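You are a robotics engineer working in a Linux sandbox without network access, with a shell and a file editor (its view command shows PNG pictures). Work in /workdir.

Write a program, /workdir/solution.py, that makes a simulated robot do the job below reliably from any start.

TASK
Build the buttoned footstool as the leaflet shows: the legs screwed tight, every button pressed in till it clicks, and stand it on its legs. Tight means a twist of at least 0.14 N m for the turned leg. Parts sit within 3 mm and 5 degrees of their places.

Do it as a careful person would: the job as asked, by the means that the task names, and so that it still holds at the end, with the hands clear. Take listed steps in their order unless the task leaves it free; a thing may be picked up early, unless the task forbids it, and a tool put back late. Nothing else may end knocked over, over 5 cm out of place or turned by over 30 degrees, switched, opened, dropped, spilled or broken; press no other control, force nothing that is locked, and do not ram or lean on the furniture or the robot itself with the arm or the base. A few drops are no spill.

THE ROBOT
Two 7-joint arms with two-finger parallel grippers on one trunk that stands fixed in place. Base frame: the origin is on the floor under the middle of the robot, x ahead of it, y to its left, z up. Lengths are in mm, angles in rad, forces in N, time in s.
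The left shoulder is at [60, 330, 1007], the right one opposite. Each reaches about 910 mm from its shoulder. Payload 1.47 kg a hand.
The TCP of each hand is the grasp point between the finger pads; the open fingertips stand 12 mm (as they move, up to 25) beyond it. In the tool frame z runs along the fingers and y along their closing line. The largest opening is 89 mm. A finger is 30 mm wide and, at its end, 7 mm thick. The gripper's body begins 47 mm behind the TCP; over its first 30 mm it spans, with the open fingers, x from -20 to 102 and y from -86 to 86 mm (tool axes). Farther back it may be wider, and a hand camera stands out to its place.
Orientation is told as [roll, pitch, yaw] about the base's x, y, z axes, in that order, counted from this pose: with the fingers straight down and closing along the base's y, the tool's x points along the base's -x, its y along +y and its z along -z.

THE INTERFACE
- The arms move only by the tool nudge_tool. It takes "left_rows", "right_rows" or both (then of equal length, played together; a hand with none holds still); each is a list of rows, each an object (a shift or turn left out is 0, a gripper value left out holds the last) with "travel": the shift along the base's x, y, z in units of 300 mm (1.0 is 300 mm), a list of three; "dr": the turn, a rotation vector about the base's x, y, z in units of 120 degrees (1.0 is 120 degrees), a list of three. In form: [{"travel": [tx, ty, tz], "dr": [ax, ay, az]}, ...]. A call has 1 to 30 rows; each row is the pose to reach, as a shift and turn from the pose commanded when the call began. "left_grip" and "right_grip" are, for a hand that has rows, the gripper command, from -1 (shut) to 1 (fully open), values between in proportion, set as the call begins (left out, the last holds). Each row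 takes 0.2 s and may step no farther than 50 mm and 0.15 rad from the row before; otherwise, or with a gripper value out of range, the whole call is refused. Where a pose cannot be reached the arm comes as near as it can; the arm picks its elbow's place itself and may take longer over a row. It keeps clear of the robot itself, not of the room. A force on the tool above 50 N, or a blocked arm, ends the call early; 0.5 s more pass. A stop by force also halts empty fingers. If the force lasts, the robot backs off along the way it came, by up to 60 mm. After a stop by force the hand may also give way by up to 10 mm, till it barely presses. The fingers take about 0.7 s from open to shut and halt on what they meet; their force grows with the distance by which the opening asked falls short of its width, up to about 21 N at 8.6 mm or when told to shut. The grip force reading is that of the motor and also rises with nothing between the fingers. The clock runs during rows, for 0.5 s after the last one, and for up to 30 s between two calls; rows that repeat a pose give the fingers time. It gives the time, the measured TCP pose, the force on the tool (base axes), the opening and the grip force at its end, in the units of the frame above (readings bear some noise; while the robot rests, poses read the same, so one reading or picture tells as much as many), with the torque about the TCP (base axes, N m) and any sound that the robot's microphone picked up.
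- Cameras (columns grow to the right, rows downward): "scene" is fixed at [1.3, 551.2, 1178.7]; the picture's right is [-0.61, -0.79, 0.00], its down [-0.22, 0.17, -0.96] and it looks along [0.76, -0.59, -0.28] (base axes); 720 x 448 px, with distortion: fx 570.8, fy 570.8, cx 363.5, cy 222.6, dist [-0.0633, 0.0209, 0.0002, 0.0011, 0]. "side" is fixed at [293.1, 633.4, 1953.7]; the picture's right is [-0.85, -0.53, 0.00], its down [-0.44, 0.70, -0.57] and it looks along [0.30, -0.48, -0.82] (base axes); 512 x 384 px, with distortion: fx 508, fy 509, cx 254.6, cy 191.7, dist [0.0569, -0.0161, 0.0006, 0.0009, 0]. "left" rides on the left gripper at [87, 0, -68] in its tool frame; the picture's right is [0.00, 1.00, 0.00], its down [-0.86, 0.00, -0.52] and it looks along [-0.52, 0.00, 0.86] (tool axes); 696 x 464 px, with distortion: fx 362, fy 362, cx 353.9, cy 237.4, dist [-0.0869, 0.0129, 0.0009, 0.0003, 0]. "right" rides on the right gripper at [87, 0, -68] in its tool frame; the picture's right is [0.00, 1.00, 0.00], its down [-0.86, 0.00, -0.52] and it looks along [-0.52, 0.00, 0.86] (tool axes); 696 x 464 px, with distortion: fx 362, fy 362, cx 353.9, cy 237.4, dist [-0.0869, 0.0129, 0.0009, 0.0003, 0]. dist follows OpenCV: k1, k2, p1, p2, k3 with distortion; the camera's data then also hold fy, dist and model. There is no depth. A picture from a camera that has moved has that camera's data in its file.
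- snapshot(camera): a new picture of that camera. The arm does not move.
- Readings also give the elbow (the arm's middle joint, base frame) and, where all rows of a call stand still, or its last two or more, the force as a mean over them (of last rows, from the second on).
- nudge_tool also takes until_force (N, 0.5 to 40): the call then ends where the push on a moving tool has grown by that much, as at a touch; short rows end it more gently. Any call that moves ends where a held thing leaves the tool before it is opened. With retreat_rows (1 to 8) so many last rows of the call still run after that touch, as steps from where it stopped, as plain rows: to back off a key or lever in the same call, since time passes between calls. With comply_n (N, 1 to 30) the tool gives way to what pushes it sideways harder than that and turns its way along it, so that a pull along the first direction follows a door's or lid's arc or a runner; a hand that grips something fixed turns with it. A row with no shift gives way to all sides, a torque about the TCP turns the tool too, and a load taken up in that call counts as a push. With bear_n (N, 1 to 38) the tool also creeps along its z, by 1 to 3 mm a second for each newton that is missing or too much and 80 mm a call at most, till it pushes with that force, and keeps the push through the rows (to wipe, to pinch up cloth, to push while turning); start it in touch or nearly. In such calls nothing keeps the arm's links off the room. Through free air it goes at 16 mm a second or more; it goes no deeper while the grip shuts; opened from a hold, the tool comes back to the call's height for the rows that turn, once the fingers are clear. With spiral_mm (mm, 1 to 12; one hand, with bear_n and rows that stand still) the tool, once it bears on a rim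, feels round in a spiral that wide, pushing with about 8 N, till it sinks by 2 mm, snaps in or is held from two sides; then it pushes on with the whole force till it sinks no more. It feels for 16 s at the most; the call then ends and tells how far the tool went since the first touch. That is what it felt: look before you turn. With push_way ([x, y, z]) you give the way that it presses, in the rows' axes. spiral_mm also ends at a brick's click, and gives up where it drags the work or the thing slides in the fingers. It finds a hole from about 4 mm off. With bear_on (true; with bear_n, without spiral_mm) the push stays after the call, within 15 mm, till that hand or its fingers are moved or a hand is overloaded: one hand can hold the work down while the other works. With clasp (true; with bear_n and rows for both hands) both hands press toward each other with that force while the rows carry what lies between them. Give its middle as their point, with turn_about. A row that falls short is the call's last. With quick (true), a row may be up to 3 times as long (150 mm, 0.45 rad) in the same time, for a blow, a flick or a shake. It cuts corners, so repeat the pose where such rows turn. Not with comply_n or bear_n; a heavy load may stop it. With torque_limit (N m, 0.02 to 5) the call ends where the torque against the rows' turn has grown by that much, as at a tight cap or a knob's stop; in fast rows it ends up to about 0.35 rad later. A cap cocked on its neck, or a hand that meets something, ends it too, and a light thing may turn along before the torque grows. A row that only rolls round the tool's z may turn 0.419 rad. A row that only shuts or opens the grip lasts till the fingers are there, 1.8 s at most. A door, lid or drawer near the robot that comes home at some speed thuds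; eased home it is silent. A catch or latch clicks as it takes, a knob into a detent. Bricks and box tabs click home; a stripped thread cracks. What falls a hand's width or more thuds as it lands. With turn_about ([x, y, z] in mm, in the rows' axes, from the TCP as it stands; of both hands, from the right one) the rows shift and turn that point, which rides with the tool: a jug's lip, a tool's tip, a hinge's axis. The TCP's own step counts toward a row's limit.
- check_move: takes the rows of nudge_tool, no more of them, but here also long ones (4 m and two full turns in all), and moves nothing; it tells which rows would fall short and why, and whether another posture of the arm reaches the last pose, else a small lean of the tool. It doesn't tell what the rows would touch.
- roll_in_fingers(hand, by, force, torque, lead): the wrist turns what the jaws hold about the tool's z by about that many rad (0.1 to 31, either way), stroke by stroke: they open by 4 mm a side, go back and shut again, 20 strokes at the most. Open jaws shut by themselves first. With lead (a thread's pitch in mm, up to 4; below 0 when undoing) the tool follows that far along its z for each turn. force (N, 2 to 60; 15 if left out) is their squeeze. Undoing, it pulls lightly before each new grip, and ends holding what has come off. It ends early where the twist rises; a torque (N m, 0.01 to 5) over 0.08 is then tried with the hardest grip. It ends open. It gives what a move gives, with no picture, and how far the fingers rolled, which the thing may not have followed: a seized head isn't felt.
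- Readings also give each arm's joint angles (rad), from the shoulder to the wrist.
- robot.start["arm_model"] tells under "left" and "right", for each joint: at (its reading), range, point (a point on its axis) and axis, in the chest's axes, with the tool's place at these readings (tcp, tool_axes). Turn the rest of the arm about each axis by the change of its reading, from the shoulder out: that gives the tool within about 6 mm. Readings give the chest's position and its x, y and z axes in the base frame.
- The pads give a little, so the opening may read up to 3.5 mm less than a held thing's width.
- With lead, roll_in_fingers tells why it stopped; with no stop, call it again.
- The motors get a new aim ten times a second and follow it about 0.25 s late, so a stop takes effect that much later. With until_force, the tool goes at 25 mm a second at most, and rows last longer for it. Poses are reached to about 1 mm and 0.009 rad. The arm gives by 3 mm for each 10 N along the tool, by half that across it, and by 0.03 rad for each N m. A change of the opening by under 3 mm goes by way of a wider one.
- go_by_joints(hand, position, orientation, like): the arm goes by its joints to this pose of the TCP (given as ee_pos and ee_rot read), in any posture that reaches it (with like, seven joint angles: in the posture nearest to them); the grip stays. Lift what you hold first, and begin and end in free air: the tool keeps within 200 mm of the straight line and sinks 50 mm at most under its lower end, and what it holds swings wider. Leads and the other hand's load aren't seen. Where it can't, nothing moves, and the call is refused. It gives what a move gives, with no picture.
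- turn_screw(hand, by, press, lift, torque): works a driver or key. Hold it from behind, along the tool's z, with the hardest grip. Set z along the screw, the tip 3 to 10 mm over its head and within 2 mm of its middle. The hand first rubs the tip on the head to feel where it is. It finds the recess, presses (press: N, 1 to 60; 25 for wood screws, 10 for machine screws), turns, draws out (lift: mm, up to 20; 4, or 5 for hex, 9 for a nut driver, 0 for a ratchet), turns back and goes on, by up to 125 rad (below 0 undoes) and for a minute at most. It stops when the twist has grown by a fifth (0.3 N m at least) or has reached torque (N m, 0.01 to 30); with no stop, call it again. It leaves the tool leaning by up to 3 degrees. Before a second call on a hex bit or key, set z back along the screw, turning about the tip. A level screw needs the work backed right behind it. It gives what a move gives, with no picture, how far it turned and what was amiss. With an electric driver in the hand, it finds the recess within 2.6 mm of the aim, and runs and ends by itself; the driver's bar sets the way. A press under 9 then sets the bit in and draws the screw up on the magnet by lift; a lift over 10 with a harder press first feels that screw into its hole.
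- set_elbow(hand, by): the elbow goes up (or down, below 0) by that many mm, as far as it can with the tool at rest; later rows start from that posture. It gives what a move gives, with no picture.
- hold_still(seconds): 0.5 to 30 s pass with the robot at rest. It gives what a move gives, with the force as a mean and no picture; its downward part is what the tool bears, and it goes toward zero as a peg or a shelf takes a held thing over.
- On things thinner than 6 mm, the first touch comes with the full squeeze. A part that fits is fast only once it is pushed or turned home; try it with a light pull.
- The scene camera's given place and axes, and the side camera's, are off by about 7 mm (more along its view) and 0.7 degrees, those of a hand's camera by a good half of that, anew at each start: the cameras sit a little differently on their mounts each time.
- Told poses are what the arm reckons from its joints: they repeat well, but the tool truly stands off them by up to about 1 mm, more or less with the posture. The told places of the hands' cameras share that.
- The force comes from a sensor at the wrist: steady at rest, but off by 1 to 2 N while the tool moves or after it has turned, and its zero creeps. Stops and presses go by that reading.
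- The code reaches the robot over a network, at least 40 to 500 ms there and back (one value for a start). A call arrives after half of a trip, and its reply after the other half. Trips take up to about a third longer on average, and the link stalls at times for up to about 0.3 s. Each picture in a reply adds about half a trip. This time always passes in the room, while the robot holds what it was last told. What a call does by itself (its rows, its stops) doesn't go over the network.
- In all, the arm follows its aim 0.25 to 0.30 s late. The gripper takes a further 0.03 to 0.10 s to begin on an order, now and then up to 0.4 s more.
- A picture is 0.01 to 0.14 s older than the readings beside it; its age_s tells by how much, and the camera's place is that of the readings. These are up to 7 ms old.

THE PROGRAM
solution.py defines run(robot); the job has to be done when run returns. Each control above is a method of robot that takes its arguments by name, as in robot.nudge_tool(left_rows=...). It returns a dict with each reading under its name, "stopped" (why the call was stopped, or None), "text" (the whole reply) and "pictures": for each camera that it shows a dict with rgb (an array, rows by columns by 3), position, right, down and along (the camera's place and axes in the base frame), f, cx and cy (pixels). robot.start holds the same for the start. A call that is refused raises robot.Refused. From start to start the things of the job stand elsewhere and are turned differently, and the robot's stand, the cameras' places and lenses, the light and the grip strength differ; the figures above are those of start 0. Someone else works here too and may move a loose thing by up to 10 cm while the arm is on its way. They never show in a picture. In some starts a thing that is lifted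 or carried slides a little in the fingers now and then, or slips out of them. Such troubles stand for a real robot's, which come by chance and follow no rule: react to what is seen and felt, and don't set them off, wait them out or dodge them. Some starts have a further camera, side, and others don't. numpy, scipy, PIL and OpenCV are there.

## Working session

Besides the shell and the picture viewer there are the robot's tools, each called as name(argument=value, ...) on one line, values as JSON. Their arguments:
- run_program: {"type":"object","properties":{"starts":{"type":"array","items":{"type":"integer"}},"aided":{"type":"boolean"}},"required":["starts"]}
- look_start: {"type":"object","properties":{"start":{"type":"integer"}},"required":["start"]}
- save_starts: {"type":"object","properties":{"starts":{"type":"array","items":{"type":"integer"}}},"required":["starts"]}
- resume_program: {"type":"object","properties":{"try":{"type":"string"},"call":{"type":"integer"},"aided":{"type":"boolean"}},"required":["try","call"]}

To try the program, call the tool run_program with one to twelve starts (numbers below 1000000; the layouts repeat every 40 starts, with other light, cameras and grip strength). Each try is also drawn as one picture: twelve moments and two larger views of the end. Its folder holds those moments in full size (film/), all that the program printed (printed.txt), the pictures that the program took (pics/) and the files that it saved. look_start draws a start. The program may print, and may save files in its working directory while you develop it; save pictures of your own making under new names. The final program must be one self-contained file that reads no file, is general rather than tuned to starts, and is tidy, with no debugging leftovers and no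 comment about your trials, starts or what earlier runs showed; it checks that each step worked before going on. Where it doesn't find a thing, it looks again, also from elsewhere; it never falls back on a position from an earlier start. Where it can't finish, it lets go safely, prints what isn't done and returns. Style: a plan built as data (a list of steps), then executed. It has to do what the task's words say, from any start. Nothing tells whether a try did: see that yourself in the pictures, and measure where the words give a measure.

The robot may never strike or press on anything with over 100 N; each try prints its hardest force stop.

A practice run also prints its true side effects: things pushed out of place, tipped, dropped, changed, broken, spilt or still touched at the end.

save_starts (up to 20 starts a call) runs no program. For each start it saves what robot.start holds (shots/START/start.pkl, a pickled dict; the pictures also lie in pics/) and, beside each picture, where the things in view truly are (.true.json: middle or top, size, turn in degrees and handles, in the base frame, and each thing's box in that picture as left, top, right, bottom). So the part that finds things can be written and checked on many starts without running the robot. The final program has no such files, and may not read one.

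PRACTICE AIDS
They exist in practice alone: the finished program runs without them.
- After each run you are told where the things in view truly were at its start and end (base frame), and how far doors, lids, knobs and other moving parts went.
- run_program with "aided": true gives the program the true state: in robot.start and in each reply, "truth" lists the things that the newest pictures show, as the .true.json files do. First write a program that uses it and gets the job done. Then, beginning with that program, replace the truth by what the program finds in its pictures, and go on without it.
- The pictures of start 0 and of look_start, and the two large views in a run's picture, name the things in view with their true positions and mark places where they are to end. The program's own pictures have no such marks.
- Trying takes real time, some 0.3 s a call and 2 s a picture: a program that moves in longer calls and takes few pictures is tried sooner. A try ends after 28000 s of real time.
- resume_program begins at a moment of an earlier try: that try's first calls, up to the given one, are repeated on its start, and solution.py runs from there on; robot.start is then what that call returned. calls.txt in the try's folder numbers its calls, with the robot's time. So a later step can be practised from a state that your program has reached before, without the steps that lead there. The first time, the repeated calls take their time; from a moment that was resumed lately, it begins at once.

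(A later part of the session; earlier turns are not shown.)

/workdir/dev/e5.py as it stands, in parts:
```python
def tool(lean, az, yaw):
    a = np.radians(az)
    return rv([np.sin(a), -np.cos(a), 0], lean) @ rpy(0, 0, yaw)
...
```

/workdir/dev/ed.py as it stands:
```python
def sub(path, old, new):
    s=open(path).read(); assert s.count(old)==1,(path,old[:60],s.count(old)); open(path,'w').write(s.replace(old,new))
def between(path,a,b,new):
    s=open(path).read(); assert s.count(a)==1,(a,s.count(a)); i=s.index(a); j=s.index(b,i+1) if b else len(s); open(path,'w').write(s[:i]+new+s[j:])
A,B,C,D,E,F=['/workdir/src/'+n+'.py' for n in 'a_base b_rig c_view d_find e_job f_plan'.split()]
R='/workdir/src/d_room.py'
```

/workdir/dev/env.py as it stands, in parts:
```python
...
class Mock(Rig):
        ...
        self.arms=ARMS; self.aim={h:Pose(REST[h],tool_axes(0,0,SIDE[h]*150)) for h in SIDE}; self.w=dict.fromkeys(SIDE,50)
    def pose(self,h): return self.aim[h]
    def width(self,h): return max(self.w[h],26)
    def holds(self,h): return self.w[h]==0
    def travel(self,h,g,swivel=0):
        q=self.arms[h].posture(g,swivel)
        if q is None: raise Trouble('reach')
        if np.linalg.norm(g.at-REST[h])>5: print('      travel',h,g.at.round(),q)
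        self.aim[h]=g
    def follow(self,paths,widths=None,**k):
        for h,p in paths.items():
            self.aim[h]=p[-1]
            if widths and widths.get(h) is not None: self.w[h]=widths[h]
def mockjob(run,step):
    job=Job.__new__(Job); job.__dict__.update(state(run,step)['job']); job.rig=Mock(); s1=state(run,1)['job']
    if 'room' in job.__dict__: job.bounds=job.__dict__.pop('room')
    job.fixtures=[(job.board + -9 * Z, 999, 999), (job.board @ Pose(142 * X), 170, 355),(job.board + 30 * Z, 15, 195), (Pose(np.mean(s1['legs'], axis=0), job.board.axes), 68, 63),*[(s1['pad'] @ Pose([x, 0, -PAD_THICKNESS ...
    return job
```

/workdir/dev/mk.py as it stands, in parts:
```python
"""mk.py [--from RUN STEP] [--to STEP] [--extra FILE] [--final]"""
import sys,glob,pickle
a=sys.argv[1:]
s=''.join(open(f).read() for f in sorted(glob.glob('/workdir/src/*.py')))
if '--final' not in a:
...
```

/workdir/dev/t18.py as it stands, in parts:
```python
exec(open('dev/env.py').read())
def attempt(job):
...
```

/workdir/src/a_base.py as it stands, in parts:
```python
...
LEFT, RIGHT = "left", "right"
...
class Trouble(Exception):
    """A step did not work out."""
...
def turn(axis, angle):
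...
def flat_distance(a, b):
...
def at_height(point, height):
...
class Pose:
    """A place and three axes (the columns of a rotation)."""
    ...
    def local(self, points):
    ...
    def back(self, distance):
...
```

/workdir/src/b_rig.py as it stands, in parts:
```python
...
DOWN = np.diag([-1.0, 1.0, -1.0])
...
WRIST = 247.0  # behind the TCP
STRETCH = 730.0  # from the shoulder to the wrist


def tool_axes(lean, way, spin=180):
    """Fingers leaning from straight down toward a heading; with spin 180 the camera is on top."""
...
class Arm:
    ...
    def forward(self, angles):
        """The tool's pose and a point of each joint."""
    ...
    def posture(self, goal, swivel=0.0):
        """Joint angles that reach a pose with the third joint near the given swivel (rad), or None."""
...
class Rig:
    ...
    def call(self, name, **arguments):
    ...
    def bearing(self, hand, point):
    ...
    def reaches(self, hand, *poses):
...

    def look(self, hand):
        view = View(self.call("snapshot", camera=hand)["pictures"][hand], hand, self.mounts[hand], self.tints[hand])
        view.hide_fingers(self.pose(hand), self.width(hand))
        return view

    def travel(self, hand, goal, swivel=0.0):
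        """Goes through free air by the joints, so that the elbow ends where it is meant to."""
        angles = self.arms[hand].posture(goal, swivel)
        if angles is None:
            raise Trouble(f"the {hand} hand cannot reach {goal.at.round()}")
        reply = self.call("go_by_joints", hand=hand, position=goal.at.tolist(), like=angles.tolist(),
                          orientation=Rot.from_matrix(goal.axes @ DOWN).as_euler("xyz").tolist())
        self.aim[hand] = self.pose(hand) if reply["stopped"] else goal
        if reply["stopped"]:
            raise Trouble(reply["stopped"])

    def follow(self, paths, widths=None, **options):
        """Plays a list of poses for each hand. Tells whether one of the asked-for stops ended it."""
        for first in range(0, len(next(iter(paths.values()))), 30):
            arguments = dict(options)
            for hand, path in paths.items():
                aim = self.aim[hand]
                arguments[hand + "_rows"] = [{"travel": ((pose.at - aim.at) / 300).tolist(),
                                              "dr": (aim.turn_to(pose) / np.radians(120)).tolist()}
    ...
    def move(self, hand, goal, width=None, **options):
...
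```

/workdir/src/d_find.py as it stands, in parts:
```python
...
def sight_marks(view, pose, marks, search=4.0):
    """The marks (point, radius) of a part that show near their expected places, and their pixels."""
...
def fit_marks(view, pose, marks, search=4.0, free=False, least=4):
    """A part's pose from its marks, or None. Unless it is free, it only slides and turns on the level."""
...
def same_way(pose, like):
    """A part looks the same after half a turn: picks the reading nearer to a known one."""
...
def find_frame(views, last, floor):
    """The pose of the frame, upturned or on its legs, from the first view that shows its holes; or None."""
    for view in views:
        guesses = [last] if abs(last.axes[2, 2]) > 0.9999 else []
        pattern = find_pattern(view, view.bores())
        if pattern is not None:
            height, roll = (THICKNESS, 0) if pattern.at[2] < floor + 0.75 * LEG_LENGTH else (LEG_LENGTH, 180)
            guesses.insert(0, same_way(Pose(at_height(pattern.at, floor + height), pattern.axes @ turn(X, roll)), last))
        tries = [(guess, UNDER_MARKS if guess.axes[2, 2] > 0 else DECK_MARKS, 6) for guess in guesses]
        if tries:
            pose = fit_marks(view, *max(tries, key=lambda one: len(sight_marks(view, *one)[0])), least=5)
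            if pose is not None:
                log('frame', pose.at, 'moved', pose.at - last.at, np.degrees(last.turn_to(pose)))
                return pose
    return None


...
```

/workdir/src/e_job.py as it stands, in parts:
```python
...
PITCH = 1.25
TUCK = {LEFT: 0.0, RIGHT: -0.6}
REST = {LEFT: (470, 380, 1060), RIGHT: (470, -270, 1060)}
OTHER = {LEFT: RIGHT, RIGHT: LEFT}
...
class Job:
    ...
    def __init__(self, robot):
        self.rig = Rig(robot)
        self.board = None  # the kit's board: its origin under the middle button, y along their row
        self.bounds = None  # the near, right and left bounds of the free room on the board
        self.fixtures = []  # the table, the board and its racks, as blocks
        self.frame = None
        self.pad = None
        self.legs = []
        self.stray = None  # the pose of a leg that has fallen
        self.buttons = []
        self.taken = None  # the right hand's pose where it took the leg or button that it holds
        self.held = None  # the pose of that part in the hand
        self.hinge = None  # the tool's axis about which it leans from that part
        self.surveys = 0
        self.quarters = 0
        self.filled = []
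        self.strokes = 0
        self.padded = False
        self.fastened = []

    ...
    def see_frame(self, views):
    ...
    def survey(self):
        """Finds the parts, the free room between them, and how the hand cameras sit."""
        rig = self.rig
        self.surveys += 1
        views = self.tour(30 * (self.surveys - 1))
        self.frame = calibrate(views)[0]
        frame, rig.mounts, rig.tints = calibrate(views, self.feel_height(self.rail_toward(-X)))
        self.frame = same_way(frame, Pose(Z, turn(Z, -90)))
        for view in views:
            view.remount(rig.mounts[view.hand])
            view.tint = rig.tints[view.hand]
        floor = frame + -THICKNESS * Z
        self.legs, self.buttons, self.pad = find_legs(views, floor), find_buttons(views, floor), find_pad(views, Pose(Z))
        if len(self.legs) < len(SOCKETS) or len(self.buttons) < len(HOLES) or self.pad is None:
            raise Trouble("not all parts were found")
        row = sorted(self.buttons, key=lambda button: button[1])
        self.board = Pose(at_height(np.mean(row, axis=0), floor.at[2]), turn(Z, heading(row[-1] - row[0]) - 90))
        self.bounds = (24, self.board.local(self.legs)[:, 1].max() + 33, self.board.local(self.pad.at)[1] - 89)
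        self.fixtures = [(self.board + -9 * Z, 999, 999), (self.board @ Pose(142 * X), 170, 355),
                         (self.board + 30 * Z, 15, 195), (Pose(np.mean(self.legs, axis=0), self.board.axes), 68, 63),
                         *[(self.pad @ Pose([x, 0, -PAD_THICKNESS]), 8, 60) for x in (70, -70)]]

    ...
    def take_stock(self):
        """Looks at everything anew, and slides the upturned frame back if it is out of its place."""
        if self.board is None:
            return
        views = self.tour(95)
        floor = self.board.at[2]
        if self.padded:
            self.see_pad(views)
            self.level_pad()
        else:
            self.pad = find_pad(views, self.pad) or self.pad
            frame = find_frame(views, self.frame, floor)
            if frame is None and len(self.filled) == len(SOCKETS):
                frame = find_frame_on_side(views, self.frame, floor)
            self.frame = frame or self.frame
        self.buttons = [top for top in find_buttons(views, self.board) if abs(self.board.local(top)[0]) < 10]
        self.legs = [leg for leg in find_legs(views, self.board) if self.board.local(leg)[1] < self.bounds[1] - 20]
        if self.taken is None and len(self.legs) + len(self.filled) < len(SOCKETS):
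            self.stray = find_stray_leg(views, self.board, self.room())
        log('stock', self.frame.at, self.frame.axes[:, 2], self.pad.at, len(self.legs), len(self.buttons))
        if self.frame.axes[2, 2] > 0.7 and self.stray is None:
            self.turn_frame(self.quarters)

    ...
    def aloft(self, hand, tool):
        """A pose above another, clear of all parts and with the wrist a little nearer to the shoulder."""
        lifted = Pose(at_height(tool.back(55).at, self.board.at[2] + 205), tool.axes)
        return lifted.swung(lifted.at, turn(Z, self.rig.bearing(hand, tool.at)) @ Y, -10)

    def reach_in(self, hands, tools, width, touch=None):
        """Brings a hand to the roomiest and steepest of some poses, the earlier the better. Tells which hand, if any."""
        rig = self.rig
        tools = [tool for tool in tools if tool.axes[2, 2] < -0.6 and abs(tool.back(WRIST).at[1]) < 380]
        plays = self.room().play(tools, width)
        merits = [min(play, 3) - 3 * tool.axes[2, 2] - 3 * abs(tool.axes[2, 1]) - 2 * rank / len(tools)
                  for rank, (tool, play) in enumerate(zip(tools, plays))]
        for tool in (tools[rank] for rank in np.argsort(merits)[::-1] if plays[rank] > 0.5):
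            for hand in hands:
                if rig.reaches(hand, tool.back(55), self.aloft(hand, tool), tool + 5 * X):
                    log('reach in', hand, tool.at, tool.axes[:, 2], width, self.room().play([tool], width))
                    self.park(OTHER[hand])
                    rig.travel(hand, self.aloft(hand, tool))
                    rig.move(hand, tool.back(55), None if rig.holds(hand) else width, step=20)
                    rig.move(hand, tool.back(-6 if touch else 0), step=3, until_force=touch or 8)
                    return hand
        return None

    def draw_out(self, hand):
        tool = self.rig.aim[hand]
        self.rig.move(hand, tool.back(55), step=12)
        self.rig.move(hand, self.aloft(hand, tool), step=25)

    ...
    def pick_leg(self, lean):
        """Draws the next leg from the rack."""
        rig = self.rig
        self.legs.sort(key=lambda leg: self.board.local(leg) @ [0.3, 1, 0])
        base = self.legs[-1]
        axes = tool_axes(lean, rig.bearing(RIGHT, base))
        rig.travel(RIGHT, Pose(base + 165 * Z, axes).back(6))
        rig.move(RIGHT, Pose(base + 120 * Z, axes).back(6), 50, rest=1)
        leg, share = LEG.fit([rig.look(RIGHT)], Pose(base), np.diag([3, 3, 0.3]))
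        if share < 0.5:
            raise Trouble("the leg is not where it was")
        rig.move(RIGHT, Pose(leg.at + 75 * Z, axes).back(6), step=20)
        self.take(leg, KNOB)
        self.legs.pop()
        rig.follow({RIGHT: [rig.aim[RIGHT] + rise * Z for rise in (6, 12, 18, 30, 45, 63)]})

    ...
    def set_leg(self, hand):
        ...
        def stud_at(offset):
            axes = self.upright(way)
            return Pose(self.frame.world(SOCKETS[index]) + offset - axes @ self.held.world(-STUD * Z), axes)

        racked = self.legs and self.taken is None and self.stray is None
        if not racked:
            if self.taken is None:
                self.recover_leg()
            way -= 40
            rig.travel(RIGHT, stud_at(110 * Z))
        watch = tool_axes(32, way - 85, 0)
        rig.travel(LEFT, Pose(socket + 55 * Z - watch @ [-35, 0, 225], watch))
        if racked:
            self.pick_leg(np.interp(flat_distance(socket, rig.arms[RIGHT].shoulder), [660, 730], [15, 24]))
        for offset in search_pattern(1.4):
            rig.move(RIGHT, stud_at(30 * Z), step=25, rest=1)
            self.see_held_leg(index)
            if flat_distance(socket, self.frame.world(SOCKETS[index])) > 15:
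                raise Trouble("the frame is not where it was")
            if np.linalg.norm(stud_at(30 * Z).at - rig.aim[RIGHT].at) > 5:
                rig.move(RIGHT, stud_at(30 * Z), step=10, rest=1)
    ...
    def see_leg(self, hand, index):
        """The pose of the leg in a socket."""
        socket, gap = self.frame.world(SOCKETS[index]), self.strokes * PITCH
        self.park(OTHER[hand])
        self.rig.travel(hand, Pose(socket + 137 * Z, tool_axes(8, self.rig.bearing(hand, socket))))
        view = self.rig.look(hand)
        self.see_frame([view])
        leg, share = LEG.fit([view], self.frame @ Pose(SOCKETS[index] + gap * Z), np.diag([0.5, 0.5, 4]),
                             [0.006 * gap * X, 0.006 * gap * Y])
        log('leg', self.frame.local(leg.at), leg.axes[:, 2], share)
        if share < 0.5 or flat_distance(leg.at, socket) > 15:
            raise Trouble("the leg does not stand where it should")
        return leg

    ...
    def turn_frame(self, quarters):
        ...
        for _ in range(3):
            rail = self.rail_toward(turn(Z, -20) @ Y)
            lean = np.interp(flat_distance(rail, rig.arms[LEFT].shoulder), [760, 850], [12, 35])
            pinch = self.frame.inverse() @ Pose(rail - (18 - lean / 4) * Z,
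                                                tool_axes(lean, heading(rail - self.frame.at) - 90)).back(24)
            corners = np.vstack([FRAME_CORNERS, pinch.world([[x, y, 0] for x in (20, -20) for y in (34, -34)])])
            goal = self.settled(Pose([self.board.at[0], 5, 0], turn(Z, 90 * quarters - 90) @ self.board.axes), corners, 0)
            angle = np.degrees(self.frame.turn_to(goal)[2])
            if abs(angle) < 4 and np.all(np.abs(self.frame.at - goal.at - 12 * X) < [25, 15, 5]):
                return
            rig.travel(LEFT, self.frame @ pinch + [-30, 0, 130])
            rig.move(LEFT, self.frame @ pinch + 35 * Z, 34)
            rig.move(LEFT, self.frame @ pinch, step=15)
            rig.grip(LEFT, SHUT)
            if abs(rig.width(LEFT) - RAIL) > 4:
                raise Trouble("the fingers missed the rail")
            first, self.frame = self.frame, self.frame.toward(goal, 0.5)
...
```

View /workdir/my/a.png

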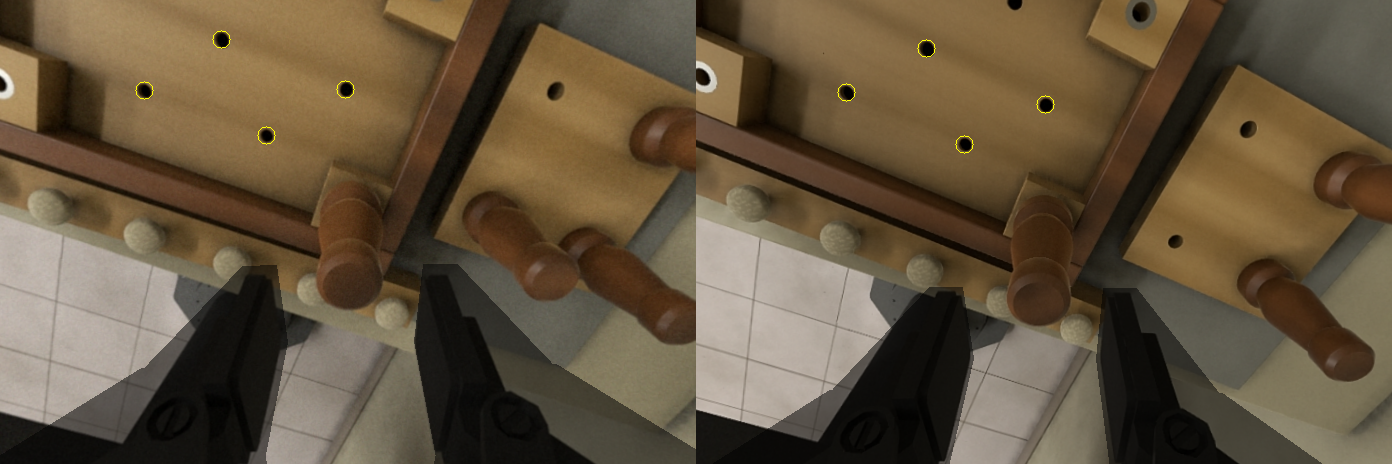

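```bash
cd /workdir && cat > /tmp/e.py <<'EOF'
exec(open('dev/ed.py').read())
between(B,"    def travel(self, hand, goal","    def follow(",'''    def travel(self, hand, goal, swivel=0.0):
        """Goes through free air by the joints, so that the elbow ends where it is meant to; a long turn in two hops."""
        arm, first = self.arms[hand], self.reply[hand + "_joint angles"]
        last = arm.posture(goal, swivel)
        if last is None:
            raise Trouble(f"the {hand} hand cannot reach {goal.at.round()}")
        hops = [(goal, last)]
        if np.abs(last - first).max() > 2.7:
            middle = arm.forward((last + first) / 2)[0]
            hops.insert(0, (Pose((self.pose(hand).at + goal.at + middle.at) / 3, middle.axes), (last + first) / 2))
        for pose, angles in hops:
            reply = self.call("go_by_joints", hand=hand, position=pose.at.tolist(), like=angles.tolist(),
                              orientation=Rot.from_matrix(pose.axes @ DOWN).as_euler("xyz").tolist())
            self.aim[hand] = self.pose(hand) if reply["stopped"] else pose
            if reply["stopped"]:
                raise Trouble(reply["stopped"])

''')
sub(B,'''            middle = arm.forward((last + first) / 2)[0]
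            hops.insert(0, (Pose((self.pose(hand).at + goal.at + middle.at) / 3, middle.axes), (last + first) / 2))
''','''            hops.insert(0, (arm.forward((last + first) / 2)[0], (last + first) / 2))
''')
sub(B,'''    def look(self, hand):''','''    def clears_wall(self, hand, pose):
        angles = self.arms[hand].posture(pose, TUCK[hand])
        return angles is not None and np.linalg.norm(self.arms[hand].forward(angles)[1][3, 1:] - WALL_RAIL) > 160

    def look(self, hand):''')
sub(B,"STRETCH = 730.0  # from the shoulder to the wrist\n","STRETCH = 730.0  # from the shoulder to the wrist\nWALL_RAIL = (-435, 1125)  # y and z of the rail along the wall beside the right elbow\nTUCK = {LEFT: 0.0, RIGHT: -0.6}  # swivel (rad) that keeps a low elbow away from it\n")
sub(E,"TUCK = {LEFT: 0.0, RIGHT: -0.6}\n","")
sub(D,'''            pose = fit_marks(view, *max(tries, key=lambda one: len(sight_marks(view, *one)[0])), least=5)
''','''            guess, *marks = max(tries, key=lambda one: len(sight_marks(view, *one)[0]))
            pose = fit_marks(view, guess, *marks, least=4 if guess is last else 5)
''')
sub(D,"guesses.insert(0, same_way(Pose(at_height(pattern.at, floor + height), pattern.axes @ turn(X, roll)), last))","guesses.append(same_way(Pose(at_height(pattern.at, floor + height), pattern.axes @ turn(X, roll)), last))")
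sub(E,"        self.legs = []\n","        self.rack = []  # the legs' places in their rack\n        self.legs = []\n")
sub(E,"        row = sorted(self.buttons","        self.rack = list(self.legs)\n        row = sorted(self.buttons")
sub(E,"if self.board.local(leg)[1] < self.bounds[1] - 20]","if flat_distance(self.rack, leg).min() < 4]")
sub(E,"if rig.reaches(hand, tool.back(55), self.aloft(hand, tool), tool + 5 * X):","if rig.reaches(hand, tool.back(55), self.aloft(hand, tool)) and rig.clears_wall(hand, tool + 5 * X):")
sub(E,"rig.travel(hand, self.aloft(hand, tool))","rig.travel(hand, self.aloft(hand, tool), TUCK[hand])")
sub(E,'''        tool = self.rig.aim[hand]
        self.rig.move(hand, tool.back(55), step=12)
''','''        tool = self.rig.aim[hand]
        self.rig.move(hand, tool + 25 * Z if self.rig.holds(hand) else tool.back(55), step=8)
''')
sub(E,"rig.travel(RIGHT, Pose(base + 165 * Z, axes).back(6))","rig.travel(RIGHT, Pose(base + 165 * Z, axes).back(6), TUCK[RIGHT])")
sub(E,"rig.travel(RIGHT, stud_at(110 * Z))","rig.travel(RIGHT, stud_at(110 * Z), TUCK[RIGHT])")
sub(E,'''        watch = tool_axes(32, way - 85, 0)
        rig.travel(LEFT, Pose(socket + 55 * Z - watch @ [-35, 0, 225], watch))
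''','''        watches = [Pose(socket + 55 * Z, tool_axes(32, way - side, 0)) @ Pose([35, 0, -225]) for side in (85, 70, 55, 40)]
        rig.travel(LEFT, next((watch for watch in watches if rig.reaches(LEFT, watch)), watches[-1]))
''')
sub(E,'''tool_axes(8, self.rig.bearing(hand, socket))))
        view = self.rig.look(hand)
        self.see_frame([view])
''','''tool_axes(8, self.rig.bearing(hand, socket))), TUCK[hand])
        view = self.rig.look(hand)
        self.frame = find_frame([view], self.frame, self.board.at[2]) or self.frame
''')
sub(E,"np.all(np.abs(self.frame.at - goal.at - 12 * X) < [25, 15, 5])","flat_distance(self.frame.at, goal.at) < (20 if quarters else 50)")
sub('dev/env.py',"    return job\n","    job.rack=list(s1['legs']); job.__dict__.setdefault('stray',None)\n    return job\n")
EOF
python3 /tmp/e.py; cat dev/t18.py | head -50; cat dev/t19.py | head -40
```

```text
exec(open('dev/env.py').read())
def attempt(job):
    job.rig=Mock(); job.taken=None; n=[0]
    lay=Job.lay_on_deck; drag=Job.drag_leg
    def lay2(h,held):
        lay(job,h,held); job.next=top_side(job.rig.aim[h].back(6)@held)
    def drag2():
        global log
        def lg(*a):
            print('  ',*a)
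            if a[0]=='drag': job.next=job.stray+a[1]
        log=lg; drag(job)
    def stock(): job.stray=job.next; print('   now',job.frame.local(job.stray.world(35*Z)),job.stray.axes[:,2])
    job.lay_on_deck=lay2; job.drag_leg=drag2; job.take_stock=stock
    t=time.time()
    try: job.recover_leg(); print('   OK %.1fs'%(time.time()-t))
    except Trouble as e: print('   FAIL',e)
if __name__=='__main__':
  for run,k,step in [('020_start2',0,7),('020_start13',0,7),('020_start18',-1,4)]+[(f'021_start{s}',0,2) for s in (43,44,46,47,48)]:
    job=mockjob(run,step); views=tourviews(run,k)
    job.legs=[leg for leg in find_legs(views, job.board) if job.board.local(leg)[1] < job.bounds[1] - 20]
    print('==',run,len(job.legs),len(job.filled))
    job.stray=find_stray_leg(views,job.board,job.room()); attempt(job)
__name__='x'; exec(open('dev/t18.py').read())
import io,contextlib
rng=np.random.default_rng(1)
for run,step in (('020_start1',7),('020_start9',9),('020_start14',4),('020_start15',1)):
    n=0; res=[]
    while n<25:
        job=mockjob(run,step); job.legs=sorted(job.legs,key=lambda leg: job.board.local(leg) @ [0.3, 1, 0])[:-1]; room=job.room()
        xy=job.board.world([rng.uniform(20,260),rng.uniform(-330,130),0]); w=rng.uniform(0,360)
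        for h in (16,34):
            leg=top_side(Pose(xy+h*Z,turn(Z,w)@turn(Y,-93.5))@Pose(-35*Z)); c=room.clearance(leg.world(np.r_[LEG.surface[::7],[[0,0,-15]]]))
            if c.min()>-1 and np.all(room.clearance(leg.world([[17.5,0,10],[13,0,80]]))<1.5): break
        else: continue
        n+=1; job.stray=leg; s=io.StringIO(); t=time.time()
        with contextlib.redirect_stdout(s): attempt(job)
        s=s.getvalue(); res.append('D'*s.count('drag')+str(s.count('now'))+('F' if 'FAIL' in s else '')+('(%.0fs)'%(time.time()-t) if time.time()-t>8 else ''))
        if 'FAIL' in s: print('  ',job.board.local(leg.world(35*Z)).round(),job.frame.local(leg.world(35*Z)).round(),round(w),s.split('FAIL')[1].strip())
    print(run,step,*res)
```

```bash
cd /workdir && cat > /tmp/e.py <<'EOF'
exec(open('dev/ed.py').read())
sub(B,'''            hops.insert(0, (arm.forward((last + first) / 2)[0], (last + first) / 2))
''','''            middle = arm.forward((first + last) / 2)[0]
            sag = min(goal.at[2], self.pose(hand).at[2]) - middle.at[2]
            hops.insert(0, (middle + max(sag, 0) * Z, (first + last) / 2))
''')
sub(E,"self.board.at[2] + 205), tool.axes)","max(self.board.at[2] + 205, tool.at[2] + 140)), tool.axes)")
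sub('dev/env.py',"    def pose(self,h): return self.aim[h]\n","    def pose(self,h): return self.aim[h]\n")
EOF
python3 /tmp/e.py; (time python3 dev/t19.py) 2>&1 | tail -25
```

```text
   [  69. -167.   16.] [-166.   80.  -24.] 196 the fingers cannot get at the fallen leg
020_start1 7 1 1 1 1 1 1 1 1 1 1 1 1 1 1 D1 1 1 0 1 0 1 0F D2 1 1
   [  40. -186.   16.] [-177.  106.  -24.] 92 the fingers cannot get at the fallen leg
020_start9 9 2 1 1 1 1 0F 1 1 0 1 1 1 1 1 1 0 0 D2 1 1 0 1 1 1 1
   [ 209. -305.   16.] [  22. -306.  -24.] 81 the fingers cannot get at the fallen leg
020_start14 4 D2 1 1 0 1 1 2 1 1 1 1 0F 1 D2 1 2 D2 2 2 1 2 D2 2 2 1
   [ 210. -320.   16.] [322.  49. -24.] 14 the fingers cannot get at the fallen leg
020_start15 1 1 1 0F 1 0 1 1 0 1 D2 1 1 D2 1 1 1 1 1 1 1 1 1 0 1 1

real	0m53.551s
user	0m52.812s
sys	0m0.928s
```

```bash
cd /workdir && python3 dev/mk.py --extra dev/x5.py --to 11
```

```text
(no output)
```

run_program(starts=[41,42,45,49,50,52], aided=true)

```text
start 41: the program ran to its end; ended at 1185 s after 581 calls; force stops 0; side effects: none; picture: runs/024_start41/film.png
truly, at the start (base frame, mm): footstool frame middle [742.0, 8.0, 789.0], turned -90.0 degrees; stool pad middle [751.0, 268.0, 799.0], turned 0.0 degrees; turned leg middle [663.0, -277.0, 824.0], turned -90.0 degrees; turned leg middle [662.0, -202.0, 824.0], turned -90.0 degrees; turned leg middle [748.0, -277.0, 824.0], turned -90.0 degrees; turned leg middle [747.0, -202.0, 824.0], turned -90.0 degrees; covered button middle [580.0, 175.0, 794.0], turned -90.0 degrees; covered button middle [580.0, 119.0, 794.0], turned -90.0 degrees; covered button middle [580.0, 63.0, 794.0], turned -90.0 degrees; covered button middle [580.0, 7.0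, 794.0], turned -90.0 degrees; covered button middle [580.0, -49.0, 794.0], turned -90.0 degrees; covered button middle [581.0, -105.0, 794.0], turned -90.0 degrees; covered button middle [581.0, -161.0, 794.0], turned -90.0 degrees
truly, at the end (base frame, mm): footstool frame middle [707.0, 4.0, 789.0], turned 90.0 degrees; stool pad middle [751.0, 268.0, 799.0], turned 0.0 degrees; turned leg middle [645.0, -98.0, 847.0], turned 170.0 degrees; turned leg middle [769.0, -98.0, 847.0], turned -130.0 degrees; turned leg middle [645.0, 106.0, 847.0], turned 178.0 degrees; turned leg middle [769.0, 106.0, 847.0], turned 8.0 degrees; covered button middle [580.0, 175.0, 794.0], turned -90.0 degrees; covered button middle [580.0, 119.0, 794.0], turned -90.0 degrees; covered button middle [580.0, 63.0, 794.0], turned -90.0 degrees; covered button middle [580.0, 7.0, 794.0], turned -90.0 degrees; covered button middle [581.0, -49.0, 794.0], turned -90.0 degrees; covered button middle [581.0, -105.0, 794.0], turned -90.0 degrees; covered button middle [581.0, -161.0, 794.0], turned -90.0 degrees; grey job board middle [722.0, 8.0, 779.0], turned -90.0 degrees
Trouble with 'set the first leg in': forced drop
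Trouble with 'set the second leg in': forced drop
Trouble with 'set the second leg in': stopped in row 6 (right hand): the held thing left the tool; the commanded pose is now the measured one
Trouble with 'set the third leg in': forced drop
Trouble with 'set the fourth leg in': forced drop
The footstool is built and stands on its legs.

start 42: the program ran to its end; ended at 207 s after 110 calls; force stops 0; side effects: none; picture: runs/024_start42/film.png
truly, at the start (base frame, mm): footstool frame middle [723.0, -15.0, 789.0], turned -89.0 degrees; stool pad middle [729.0, 245.0, 799.0], turned 1.0 degrees; turned leg middle [648.0, -302.0, 824.0], turned -89.0 degrees; turned leg middle [647.0, -227.0, 824.0], turned -89.0 degrees; turned leg middle [733.0, -300.0, 824.0], turned -89.0 degrees; turned leg middle [732.0, -225.0, 824.0], turned -89.0 degrees; covered button middle [559.0, 149.0, 794.0], turned -89.0 degrees; covered button middle [560.0, 93.0, 794.0], turned -89.0 degrees; covered button middle [561.0, 37.0, 794.0], turned -89.0 degrees; covered button middle [561.0, -19.0, 794.0], turned -89.0 degrees; covered button middle [562.0, -75.0, 794.0], turned -89.0 degrees; covered button middle [563.0, -131.0, 794.0], turned -89.0 degrees; covered button middle [564.0, -187.0, 794.0], turned -89.0 degrees; grey job board middle [703.0, -16.0, 779.0], turned -89.0 degrees
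truly, at the end (base frame, mm): footstool frame middle [723.0, -15.0, 789.0], turned -89.0 degrees; stool pad middle [729.0, 245.0, 799.0], turned 1.0 degrees; turned leg middle [648.0, -302.0, 824.0], turned -89.0 degrees; turned leg middle [647.0, -227.0, 824.0], turned -89.0 degrees; turned leg middle [733.0, -300.0, 824.0], turned -89.0 degrees; turned leg middle [698.0, -222.0, 803.0], turned 173.0 degrees; covered button middle [559.0, 149.0, 794.0], turned -89.0 degrees; covered button middle [560.0, 93.0, 794.0], turned -89.0 degrees; covered button middle [561.0, 37.0, 794.0], turned -89.0 degrees; covered button middle [561.0, -19.0, 794.0], turned -89.0 degrees; covered button middle [562.0, -75.0, 794.0], turned -89.0 degrees; covered button middle [563.0, -131.0, 794.0], turned -89.0 degrees; covered button middle [564.0, -187.0, 794.0], turned -89.0 degrees; grey job board middle [703.0, -16.0, 779.0], turned -89.0 degrees
Trouble with 'set the first leg in': forced drop
Trouble with 'set the first leg in': the fingers cannot get at the fallen leg
Trouble with 'set the first leg in': the fingers cannot get at the fallen leg
Trouble with 'set the first leg in': the fingers cannot get at the fallen leg
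Not done: set the first leg in; screw the first leg tight; slide the frame a quarter round; set the second leg in; screw the second leg tight; slide the frame another quarter round; set the third leg in; screw the third leg tight; set the fourth leg in; screw the fourth leg tight

start 45: the program ran to its end; ended at 861 s after 388 calls; force stops 0; side effects: none; picture: runs/024_start45/film.png
truly, at the start (base frame, mm): footstool frame middle [738.0, -13.0, 789.0], turned -87.0 degrees; stool pad middle [736.0, 247.0, 799.0], turned 3.0 degrees; turned leg middle [670.0, -301.0, 824.0], turned -87.0 degrees; turned leg middle [667.0, -226.0, 824.0], turned -87.0 degrees; turned leg middle [755.0, -297.0, 824.0], turned -87.0 degrees; turned leg middle [752.0, -222.0, 824.0], turned -87.0 degrees; covered button middle [569.0, 147.0, 794.0], turned -87.0 degrees; covered button middle [571.0, 91.0, 794.0], turned -87.0 degrees; covered button middle [574.0, 35.0, 794.0], turned -87.0 degrees; covered button middle [576.0, -21.0, 794.0], turned -87.0 degrees; covered button middle [579.0, -77.0, 794.0], turned -87.0 degrees; covered button middle [581.0, -133.0, 794.0], turned -87.0 degrees; covered button middle [584.0, -189.0, 794.0], turned -87.0 degrees; grey job board middle [718.0, -14.0, 779.0], turned -87.0 degrees
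truly, at the end (base frame, mm): footstool frame middle [707.0, -5.0, 789.0], turned 92.0 degrees; stool pad middle [731.0, 229.0, 799.0], turned -4.0 degrees; turned leg middle [670.0, -301.0, 824.0], turned -87.0 degrees; turned leg middle [772.0, -105.0, 847.0], turned 67.0 degrees; turned leg middle [693.0, 17.0, 803.0], turned 60.0 degrees; turned leg middle [765.0, 99.0, 847.0], turned 144.0 degrees; covered button middle [569.0, 147.0, 794.0], turned -88.0 degrees; covered button middle [571.0, 91.0, 794.0], turned -88.0 degrees; covered button middle [574.0, 35.0, 794.0], turned -88.0 degrees; covered button middle [576.0, -21.0, 794.0], turned -88.0 degrees; covered button middle [579.0, -77.0, 794.0], turned -88.0 degrees; covered button middle [581.0, -133.0, 794.0], turned -88.0 degrees; covered button middle [584.0, -189.0, 794.0], turned -88.0 degrees; grey job board middle [718.0, -14.0, 779.0], turned -87.0 degrees
Trouble with 'set the first leg in': forced drop
Trouble with 'set the second leg in': forced drop
Trouble with 'set the third leg in': forced drop
Trouble with 'set the third leg in': go_by_joints was refused: it found no way there; nothing moved
Trouble with 'set the third leg in': the fingers missed the part
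Trouble with 'set the third leg in': the fingers missed the part
Not done: set the third leg in; screw the third leg tight; set the fourth leg in; screw the fourth leg tight

start 49: the program ran to its end; ended at 1070 s after 571 calls; force stops 0; side effects: none; picture: runs/024_start49/film.png
truly, at the start (base frame, mm): footstool frame middle [730.0, 24.0, 789.0], turned -88.0 degrees; stool pad middle [731.0, 284.0, 799.0], turned 2.0 degrees; turned leg middle [660.0, -264.0, 824.0], turned -88.0 degrees; turned leg middle [658.0, -189.0, 824.0], turned -88.0 degrees; turned leg middle [745.0, -261.0, 824.0], turned -88.0 degrees; turned leg middle [743.0, -186.0, 824.0], turned -88.0 degrees; covered button middle [563.0, 185.0, 794.0], turned -88.0 degrees; covered button middle [565.0, 129.0, 794.0], turned -88.0 degrees; covered button middle [567.0, 73.0, 794.0], turned -88.0 degrees; covered button middle [569.0, 17.0, 794.0], turned -88.0 degrees; covered button middle [571.0, -39.0, 794.0], turned -88.0 degrees; covered button middle [573.0, -95.0, 794.0], turned -88.0 degrees; covered button middle [575.0, -151.0, 794.0], turned -88.0 degrees
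truly, at the end (base frame, mm): footstool frame middle [691.0, 9.0, 789.0], turned 92.0 degrees; stool pad middle [731.0, 284.0, 799.0], turned 2.0 degrees; turned leg middle [648.0, 6.0, 803.0], turned -20.0 degrees; turned leg middle [757.0, -91.0, 847.0], turned 63.0 degrees; turned leg middle [625.0, 109.0, 847.0], turned -86.0 degrees; turned leg middle [749.0, 113.0, 847.0], turned 145.0 degrees; covered button middle [563.0, 185.0, 794.0], turned -88.0 degrees; covered button middle [565.0, 129.0, 794.0], turned -88.0 degrees; covered button middle [567.0, 73.0, 794.0], turned -88.0 degrees; covered button middle [569.0, 17.0, 794.0], turned -88.0 degrees; covered button middle [571.0, -39.0, 794.0], turned -88.0 degrees; covered button middle [573.0, -95.0, 794.0], turned -88.0 degrees; covered button middle [575.0, -151.0, 794.0], turned -88.0 degrees; grey job board middle [710.0, 23.0, 779.0], turned -88.0 degrees; leaflet middle [1045.0, 17.0, 893.0], turned -90.0 degrees
Trouble with 'set the first leg in': forced drop
Trouble with 'set the second leg in': forced drop
Trouble with 'set the third leg in': forced drop
Trouble with 'set the fourth leg in': forced drop
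Trouble with 'set the fourth leg in': the frame was not found
Trouble with 'set the fourth leg in': the stud did not find its socket
Trouble with 'set the fourth leg in': the frame was not found
Not done: set the fourth leg in; screw the fourth leg tight

start 50: the program ran to its end; ended at 180 s after 110 calls; force stops 0; side effects: none; picture: runs/024_start50/film.png
truly, at the start (base frame, mm): footstool frame middle [743.0, -7.0, 789.0], turned -93.0 degrees; stool pad middle [767.0, 252.0, 799.0], turned -3.0 degrees; turned leg middle [648.0, -288.0, 824.0], turned -93.0 degrees; turned leg middle [652.0, -213.0, 824.0], turned -93.0 degrees; turned leg middle [732.0, -292.0, 824.0], turned -93.0 degrees; turned leg middle [737.0, -217.0, 824.0], turned -93.0 degrees; covered button middle [591.0, 168.0, 794.0], turned -93.0 degrees; covered button middle [588.0, 112.0, 794.0], turned -93.0 degrees; covered button middle [585.0, 57.0, 794.0], turned -93.0 degrees; covered button middle [582.0, 1.0, 794.0], turned -93.0 degrees; covered button middle [579.0, -55.0, 794.0], turned -93.0 degrees; covered button middle [575.0, -111.0, 794.0], turned -93.0 degrees; covered button middle [572.0, -167.0, 794.0], turned -93.0 degrees; grey job board middle [723.0, -6.0, 779.0], turned -93.0 degrees
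truly, at the end (base frame, mm): footstool frame middle [743.0, -7.0, 789.0], turned -93.0 degrees; stool pad middle [767.0, 252.0, 799.0], turned -3.0 degrees; turned leg middle [648.0, -288.0, 824.0], turned -93.0 degrees; turned leg middle [652.0, -213.0, 824.0], turned -93.0 degrees; turned leg middle [732.0, -292.0, 824.0], turned -93.0 degrees; turned leg middle [703.0, -256.0, 803.0], turned -4.0 degrees; covered button middle [591.0, 168.0, 794.0], turned -93.0 degrees; covered button middle [588.0, 112.0, 794.0], turned -93.0 degrees; covered button middle [585.0, 57.0, 794.0], turned -93.0 degrees; covered button middle [582.0, 1.0, 794.0], turned -93.0 degrees; covered button middle [579.0, -55.0, 794.0], turned -93.0 degrees; covered button middle [575.0, -111.0, 794.0], turned -93.0 degrees; covered button middle [572.0, -167.0, 794.0], turned -93.0 degrees; grey job board middle [723.0, -6.0, 779.0], turned -93.0 degrees
Trouble with 'set the first leg in': forced drop
Trouble with 'set the first leg in': the fingers cannot get at the fallen leg
Trouble with 'set the first leg in': the fingers cannot get at the fallen leg
Trouble with 'set the first leg in': the fingers cannot get at the fallen leg
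Not done: set the first leg in; screw the first leg tight; slide the frame a quarter round; set the second leg in; screw the second leg tight; slide the frame another quarter round; set the third leg in; screw the third leg tight; set the fourth leg in; screw the fourth leg tight

start 52: the program ran to its end; ended at 322 s after 150 calls; force stops 0; side effects: none; picture: runs/024_start52/film.png
truly, at the start (base frame, mm): footstool frame middle [730.0, 35.0, 789.0], turned -91.0 degrees; stool pad middle [746.0, 295.0, 799.0], turned -1.0 degrees; turned leg middle [643.0, -247.0, 824.0], turned -91.0 degrees; turned leg middle [645.0, -172.0, 824.0], turned -91.0 degrees; turned leg middle [728.0, -250.0, 824.0], turned -91.0 degrees; turned leg middle [730.0, -175.0, 824.0], turned -91.0 degrees; covered button middle [572.0, 207.0, 794.0], turned -91.0 degrees; covered button middle [571.0, 151.0, 794.0], turned -91.0 degrees; covered button middle [570.0, 95.0, 794.0], turned -91.0 degrees; covered button middle [568.0, 39.0, 794.0], turned -91.0 degrees; covered button middle [567.0, -17.0, 794.0], turned -91.0 degrees; covered button middle [565.0, -73.0, 794.0], turned -91.0 degrees; covered button middle [564.0, -129.0, 794.0], turned -91.0 degrees; grey job board middle [710.0, 36.0, 779.0], turned -91.0 degrees
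truly, at the end (base frame, mm): footstool frame middle [730.0, 35.0, 789.0], turned -91.0 degrees; stool pad middle [746.0, 295.0, 799.0], turned -1.0 degrees; turned leg middle [643.0, -247.0, 824.0], turned -91.0 degrees; turned leg middle [645.0, -172.0, 824.0], turned -91.0 degrees; turned leg middle [728.0, -250.0, 824.0], turned -91.0 degrees; turned leg middle [746.0, 57.0, 803.0], turned -139.0 degrees; covered button middle [572.0, 207.0, 794.0], turned -91.0 degrees; covered button middle [571.0, 151.0, 794.0], turned -91.0 degrees; covered button middle [570.0, 95.0, 794.0], turned -91.0 degrees; covered button middle [568.0, 39.0, 794.0], turned -91.0 degrees; covered button middle [567.0, -17.0, 794.0], turned -91.0 degrees; covered button middle [565.0, -73.0, 794.0], turned -91.0 degrees; covered button middle [564.0, -129.0, 794.0], turned -91.0 degrees; grey job board middle [710.0, 36.0, 779.0], turned -91.0 degrees; leaflet middle [1026.0, -14.0, 893.0], turned -91.0 degrees
Trouble with 'set the first leg in': forced drop
Trouble with 'set the first leg in': go_by_joints was refused: it found no way there; nothing moved
Trouble with 'set the first leg in': go_by_joints was refused: it found no way there; nothing moved
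Trouble with 'set the first leg in': go_by_joints was refused: it found no way there; nothing moved
Not done: set the first leg in; screw the first leg tight; slide the frame a quarter round; set the second leg in; screw the second leg tight; slide the frame another quarter round; set the third leg in; screw the third leg tight; set the fourth leg in; screw the fourth leg tight
```

```bash
cd /workdir
f() { grep -E "^   #|!" runs/$1/log.txt | grep -vE "# frame|touch$|side off|# leg" | awk "/$2/,0" | cut -c1-150 | head -$3; }; f 024_start45 "STEP 7" 32; echo; grep -B7 -m1 REFUSED runs/024_start45/log.txt | sed -E 's/ F .* w / w /' | cut -c1-150; echo;  grep -B7 -m1 REFUSED runs/024_start52/log.txt | sed -E 's/ F .* w / w /'| cut -c1-150
```

```text
   # === STEP 7 set the third leg in call 275 t 616.0 cpu 35
   # TROUBLE Trouble('forced drop') ['go', 'set_leg', '_pick2']
   # stray [724.09  31.4  803.18] [ 0.81  0.59 -0.05] 0.94
   # stock [704.31  -8.46 809.12] [0. 0. 1.] [730.7  229.13 816.84] 1 7
   # === STEP 7 set the third leg in call 315 t 690.2 cpu 43
   # reach in right [720.09  28.52 821.47] [ 0.27  0.19 -0.94] 40 [8.53]
   # reach in right [672.16 -22.27 820.49] [ 0.1  -0.36 -0.93] 36.8 [2.65]
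   # REFUSED go_by_joints was refused: it found no way there; nothing moved
   # TROUBLE Trouble('go_by_joints was refused: it found no way there; nothing moved') ['go', 'set_leg', 'recover_leg', 'lay_on_deck', 'reach_in', 'tr
   # stray [692.83  15.53 802.65] [-0.76  0.64 -0.06] 0.98
   # stock [704.27  -8.29 809.12] [0. 0. 1.] [730.72 228.99 816.81] 1 7
   # === STEP 7 set the third leg in call 350 t 772.5 cpu 52
   # reach in right [654.7   47.5  816.68] [ 0.55 -0.46 -0.7 ] 35 [3.11]
   # TROUBLE Trouble('the fingers missed the part') ['go', 'set_leg', 'recover_leg', 'take']
   # stray [691.76  16.19 802.92] [-0.77  0.64 -0.07] 0.97
   # stock [703.44  -7.59 809.12] [0. 0. 1.] [731.13 229.15 816.63] 1 7
   # === STEP 7 set the third leg in call 380 t 838.4 cpu 58
   # reach in right [653.56  48.17 816.71] [ 0.55 -0.46 -0.7 ] 35 [3.]
   # TROUBLE Trouble('the fingers missed the part') ['go', 'set_leg', 'recover_leg', 'take']

318 nudge R t 704.9 [705.4, 17.4, 873.7] w 40.0 g 0.0 q [0.8, 0.8, -0.5, 1.3, 0.6, 0.8, 2.7] ey -164
319 nudge R t 709.6 [720.0, 28.8, 821.2] w 40.0 g 0.1 q [0.8, 1.0, -0.5, 1.2, 0.6, 0.8, 2.7] ey -157
320 nudge R t 711.2 [720.2, 28.7, 821.5] w 32.8 g 27.1 q [0.8, 1.0, -0.5, 1.2, 0.6, 0.8, 2.7] ey -157
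321 nudge R t 712.9 [720.2, 28.2, 846.8] w 32.8 g 28.3 q [0.8, 0.9, -0.5, 1.2, 0.6, 0.8, 2.7] ey -160
322 nudge R t 715.0 [704.5, 17.6, 973.6] w 32.8 g 27.2 q [0.9, 0.7, -0.6, 1.4, 0.6, 0.7, 2.7] ey -180
   # reach in right [672.16 -22.27 820.49] [ 0.1  -0.36 -0.93] 36.8 [2.65]
323 go_by R t 718.7 [684.4, 24.1, 973.8] w 32.8 g 27.6 q [0.9, 0.8, -0.5, 1.1, 0.3, 1.1, 1.0] ey -168
   # REFUSED go_by_joints was refused: it found no way there; nothing moved

68 go_by L t 133.4 [760.1, 41.6, 974.6] w 88.8 g 0.0 q [0.4, 0.7, -0.0, 1.1, 0.2, 0.9, 2.6] ey 243
69 nudge L t 135.6 [759.4, 41.6, 873.4] w 40.5 g 0.0 q [0.4, 1.0, -0.0, 0.9, 0.2, 1.0, 2.7] ey 230
70 nudge L t 140.2 [769.5, 31.5, 821.0] w 40.5 g 0.1 q [0.4, 1.1, -0.0, 0.8, 0.2, 1.0, 2.7] ey 223
71 nudge L t 141.8 [769.5, 31.6, 821.0] w 32.7 g 26.5 q [0.4, 1.1, -0.0, 0.8, 0.2, 1.0, 2.7] ey 223
72 nudge L t 143.3 [769.5, 32.1, 845.7] w 32.7 g 26.8 q [0.4, 1.1, -0.0, 0.7, 0.2, 1.0, 2.7] ey 224
73 nudge L t 145.4 [759.5, 42.2, 974.2] w 32.7 g 26.8 q [0.4, 0.7, -0.1, 1.1, 0.2, 0.9, 2.6] ey 241
   # reach in left [730.11  63.55 819.29] [ 0.12  0.2  -0.97] 36.7 [6.73]
   # REFUSED go_by_joints was refused: it found no way there; nothing moved
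```

```bash
cd /workdir && f() { grep -E "^   #|!" runs/$1/log.txt | grep -vE "# frame|touch$|side off|# leg" | awk "/$2/,0" | cut -c1-150 | head -$3; }; f 024_start49 "STEP 9" 45; echo; grep -B7 -m1 "held thing left" runs/024_start41/log.txt | sed -E 's/ T \[.* w / w /'| cut -c1-170
```

```text
   # === STEP 9 set the fourth leg in call 362 t 717.2 cpu 44
   # TROUBLE Trouble('forced drop') ['go', 'set_leg', '_pick2']
   # stray [631.43 -52.22 816.25] [-0.11  0.93 -0.36] 0.91
   # stock [691.18   9.61 809.22] [0. 0. 1.] [730.86 283.71 817.11] 0 7
   # === STEP 9 set the fourth leg in call 401 t 780.5 cpu 51
   # reach in right [631.29 -51.01 835.15] [-0.    0.01 -1.  ] 40 [3.15]
   # reach in right [642.69  10.07 820.11] [ 0.22 -0.3  -0.93] 36.8 [0.54]
   # stray [648.55   7.24 802.45] [ 0.06 -1.   -0.06] 0.95
   # stock [689.5    9.47 809.22] [0. 0. 1.] [731.07 284.39 816.72] 0 7
   # reach in right [651.43 -42.45 816.39] [-0.04  0.71 -0.7 ] 35 [2.74]
   # in hand [-3.74 -0.16  0.57] [ 0.03 -0.02  1.  ] 0.81
   # peck [0. 0. 0.] [ 0.4   0.09 -0.67]
   # TROUBLE Trouble('the frame was not found') ['go', 'set_leg', 'see_held_leg', 'see_frame']
   # stock [689.65   9.35 809.22] [0. 0. 1.] [730.79 283.91 816.82] 0 7
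   # === STEP 9 set the fourth leg in call 479 t 935.8 cpu 64
   # in hand [1.33 0.1  0.55] [-0.01 -0.    1.  ] 0.82
   # peck [0. 0. 0.] [ 0.71 -0.32 -0.11]
   # in hand [-0.25  0.   -0.36] [0. 0. 1.] 0.86
   # peck [0. 0. 0.] [-0.59  0.3  -0.38]
   # in hand [-0.61 -0.02  0.1 ] [ 0.01 -0.01  1.  ] 0.78
   # peck [1.4 0.  0. ] [ 1.36 -0.08 -0.27]
   # in hand [-1.09 -0.04  0.06] [ 0.01 -0.    1.  ] 0.86
   # peck [0.7  1.21 0.  ] [ 0.2   1.01 -0.25]
   # in hand [-1.27  0.05 -0.2 ] [ 0.02 -0.    1.  ] 0.8
   # peck [-0.7   1.21  0.  ] [-0.72  1.29 -0.47]
   # in hand [-0.95 -0.1   0.71] [0.01 0.   1.  ] 0.76
   # peck [-1.4  0.   0. ] [-0.4   0.17  0.12]
   # in hand [-0.02 -0.06 -0.6 ] [-0.  0.  1.] 0.82
   # peck [-0.7  -1.21  0.  ] [-0.83 -1.39 -0.38]
   # in hand [-0.98  0.09  0.18] [ 0.01 -0.01  1.  ] 0.82
   # peck [ 0.7  -1.21  0.  ] [-0.02 -0.71 -0.44]
   # TROUBLE Trouble('the stud did not find its socket') ['go', 'set_leg']
   # stock [689.39   9.38 809.22] [0. 0. 1.] [731.11 284.41 816.81] 0 7
   # === STEP 9 set the fourth leg in call 547 t 1029.9 cpu 76
   # in hand [ 2.75 -0.31 -0.08] [-0.03  0.01  1.  ] 0.84
   # peck [0. 0. 0.] [ 0.18  0.28 -0.51]
   # in hand [-1.14  0.06  0.25] [ 0.02 -0.    1.  ] 0.86
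   # peck [0. 0. 0.] [-0.56 -0.28 -0.24]
   # TROUBLE Trouble('the frame was not found') ['go', 'set_leg', 'see_held_leg', 'see_frame']

   # reach in right [704.96 -46.01 816.04] [-0.08  0.71 -0.7 ] 35 [2.78]
244 go_by R t 480.8 [709.3, -85.5, 973.5] F [-2.3, -1.2, 2.8] w 34.5 g 0.0 q [0.5, 0.8, -0.6, 1.2, 1.3, 1.4, 1.1] ey -248
245 nudge R t 482.6 [709.4, -85.6, 854.7] F [-1.7, -1.0, 2.0] w 34.5 g 0.1 q [0.4, 1.0, -0.5, 1.1, 1.3, 1.4, 1.1] ey -245
246 nudge R t 487.0 [704.7, -46.2, 815.9] F [0.1, 0.1, 0.2] w 34.5 g 0.1 q [0.5, 1.1, -0.5, 1.1, 1.3, 1.3, 1.1] ey -225
247 nudge R t 488.4 [704.7, -46.4, 815.9] F [0.0, -0.2, 0.2] w 25.6 g 27.9 q [0.5, 1.1, -0.5, 1.1, 1.3, 1.3, 1.1] ey -225
248 nudge R t 489.9 [704.6, -46.1, 840.8] F [-0.1, 0.1, -0.7] w 25.6 g 28.0 q [0.5, 1.0, -0.5, 1.1, 1.3, 1.4, 1.1] ey -227
249 nudge R t 491.9 [708.9, -82.1, 964.5] F [-0.4, -0.5, 1.1] w 0.0 g 22.6 q [0.5, 0.8, -0.6, 1.3, 1.3, 1.4, 1.1] ey -247
      ! stopped in row 6 (right hand): the held thing left the tool; the commanded pose is now the measured one
```

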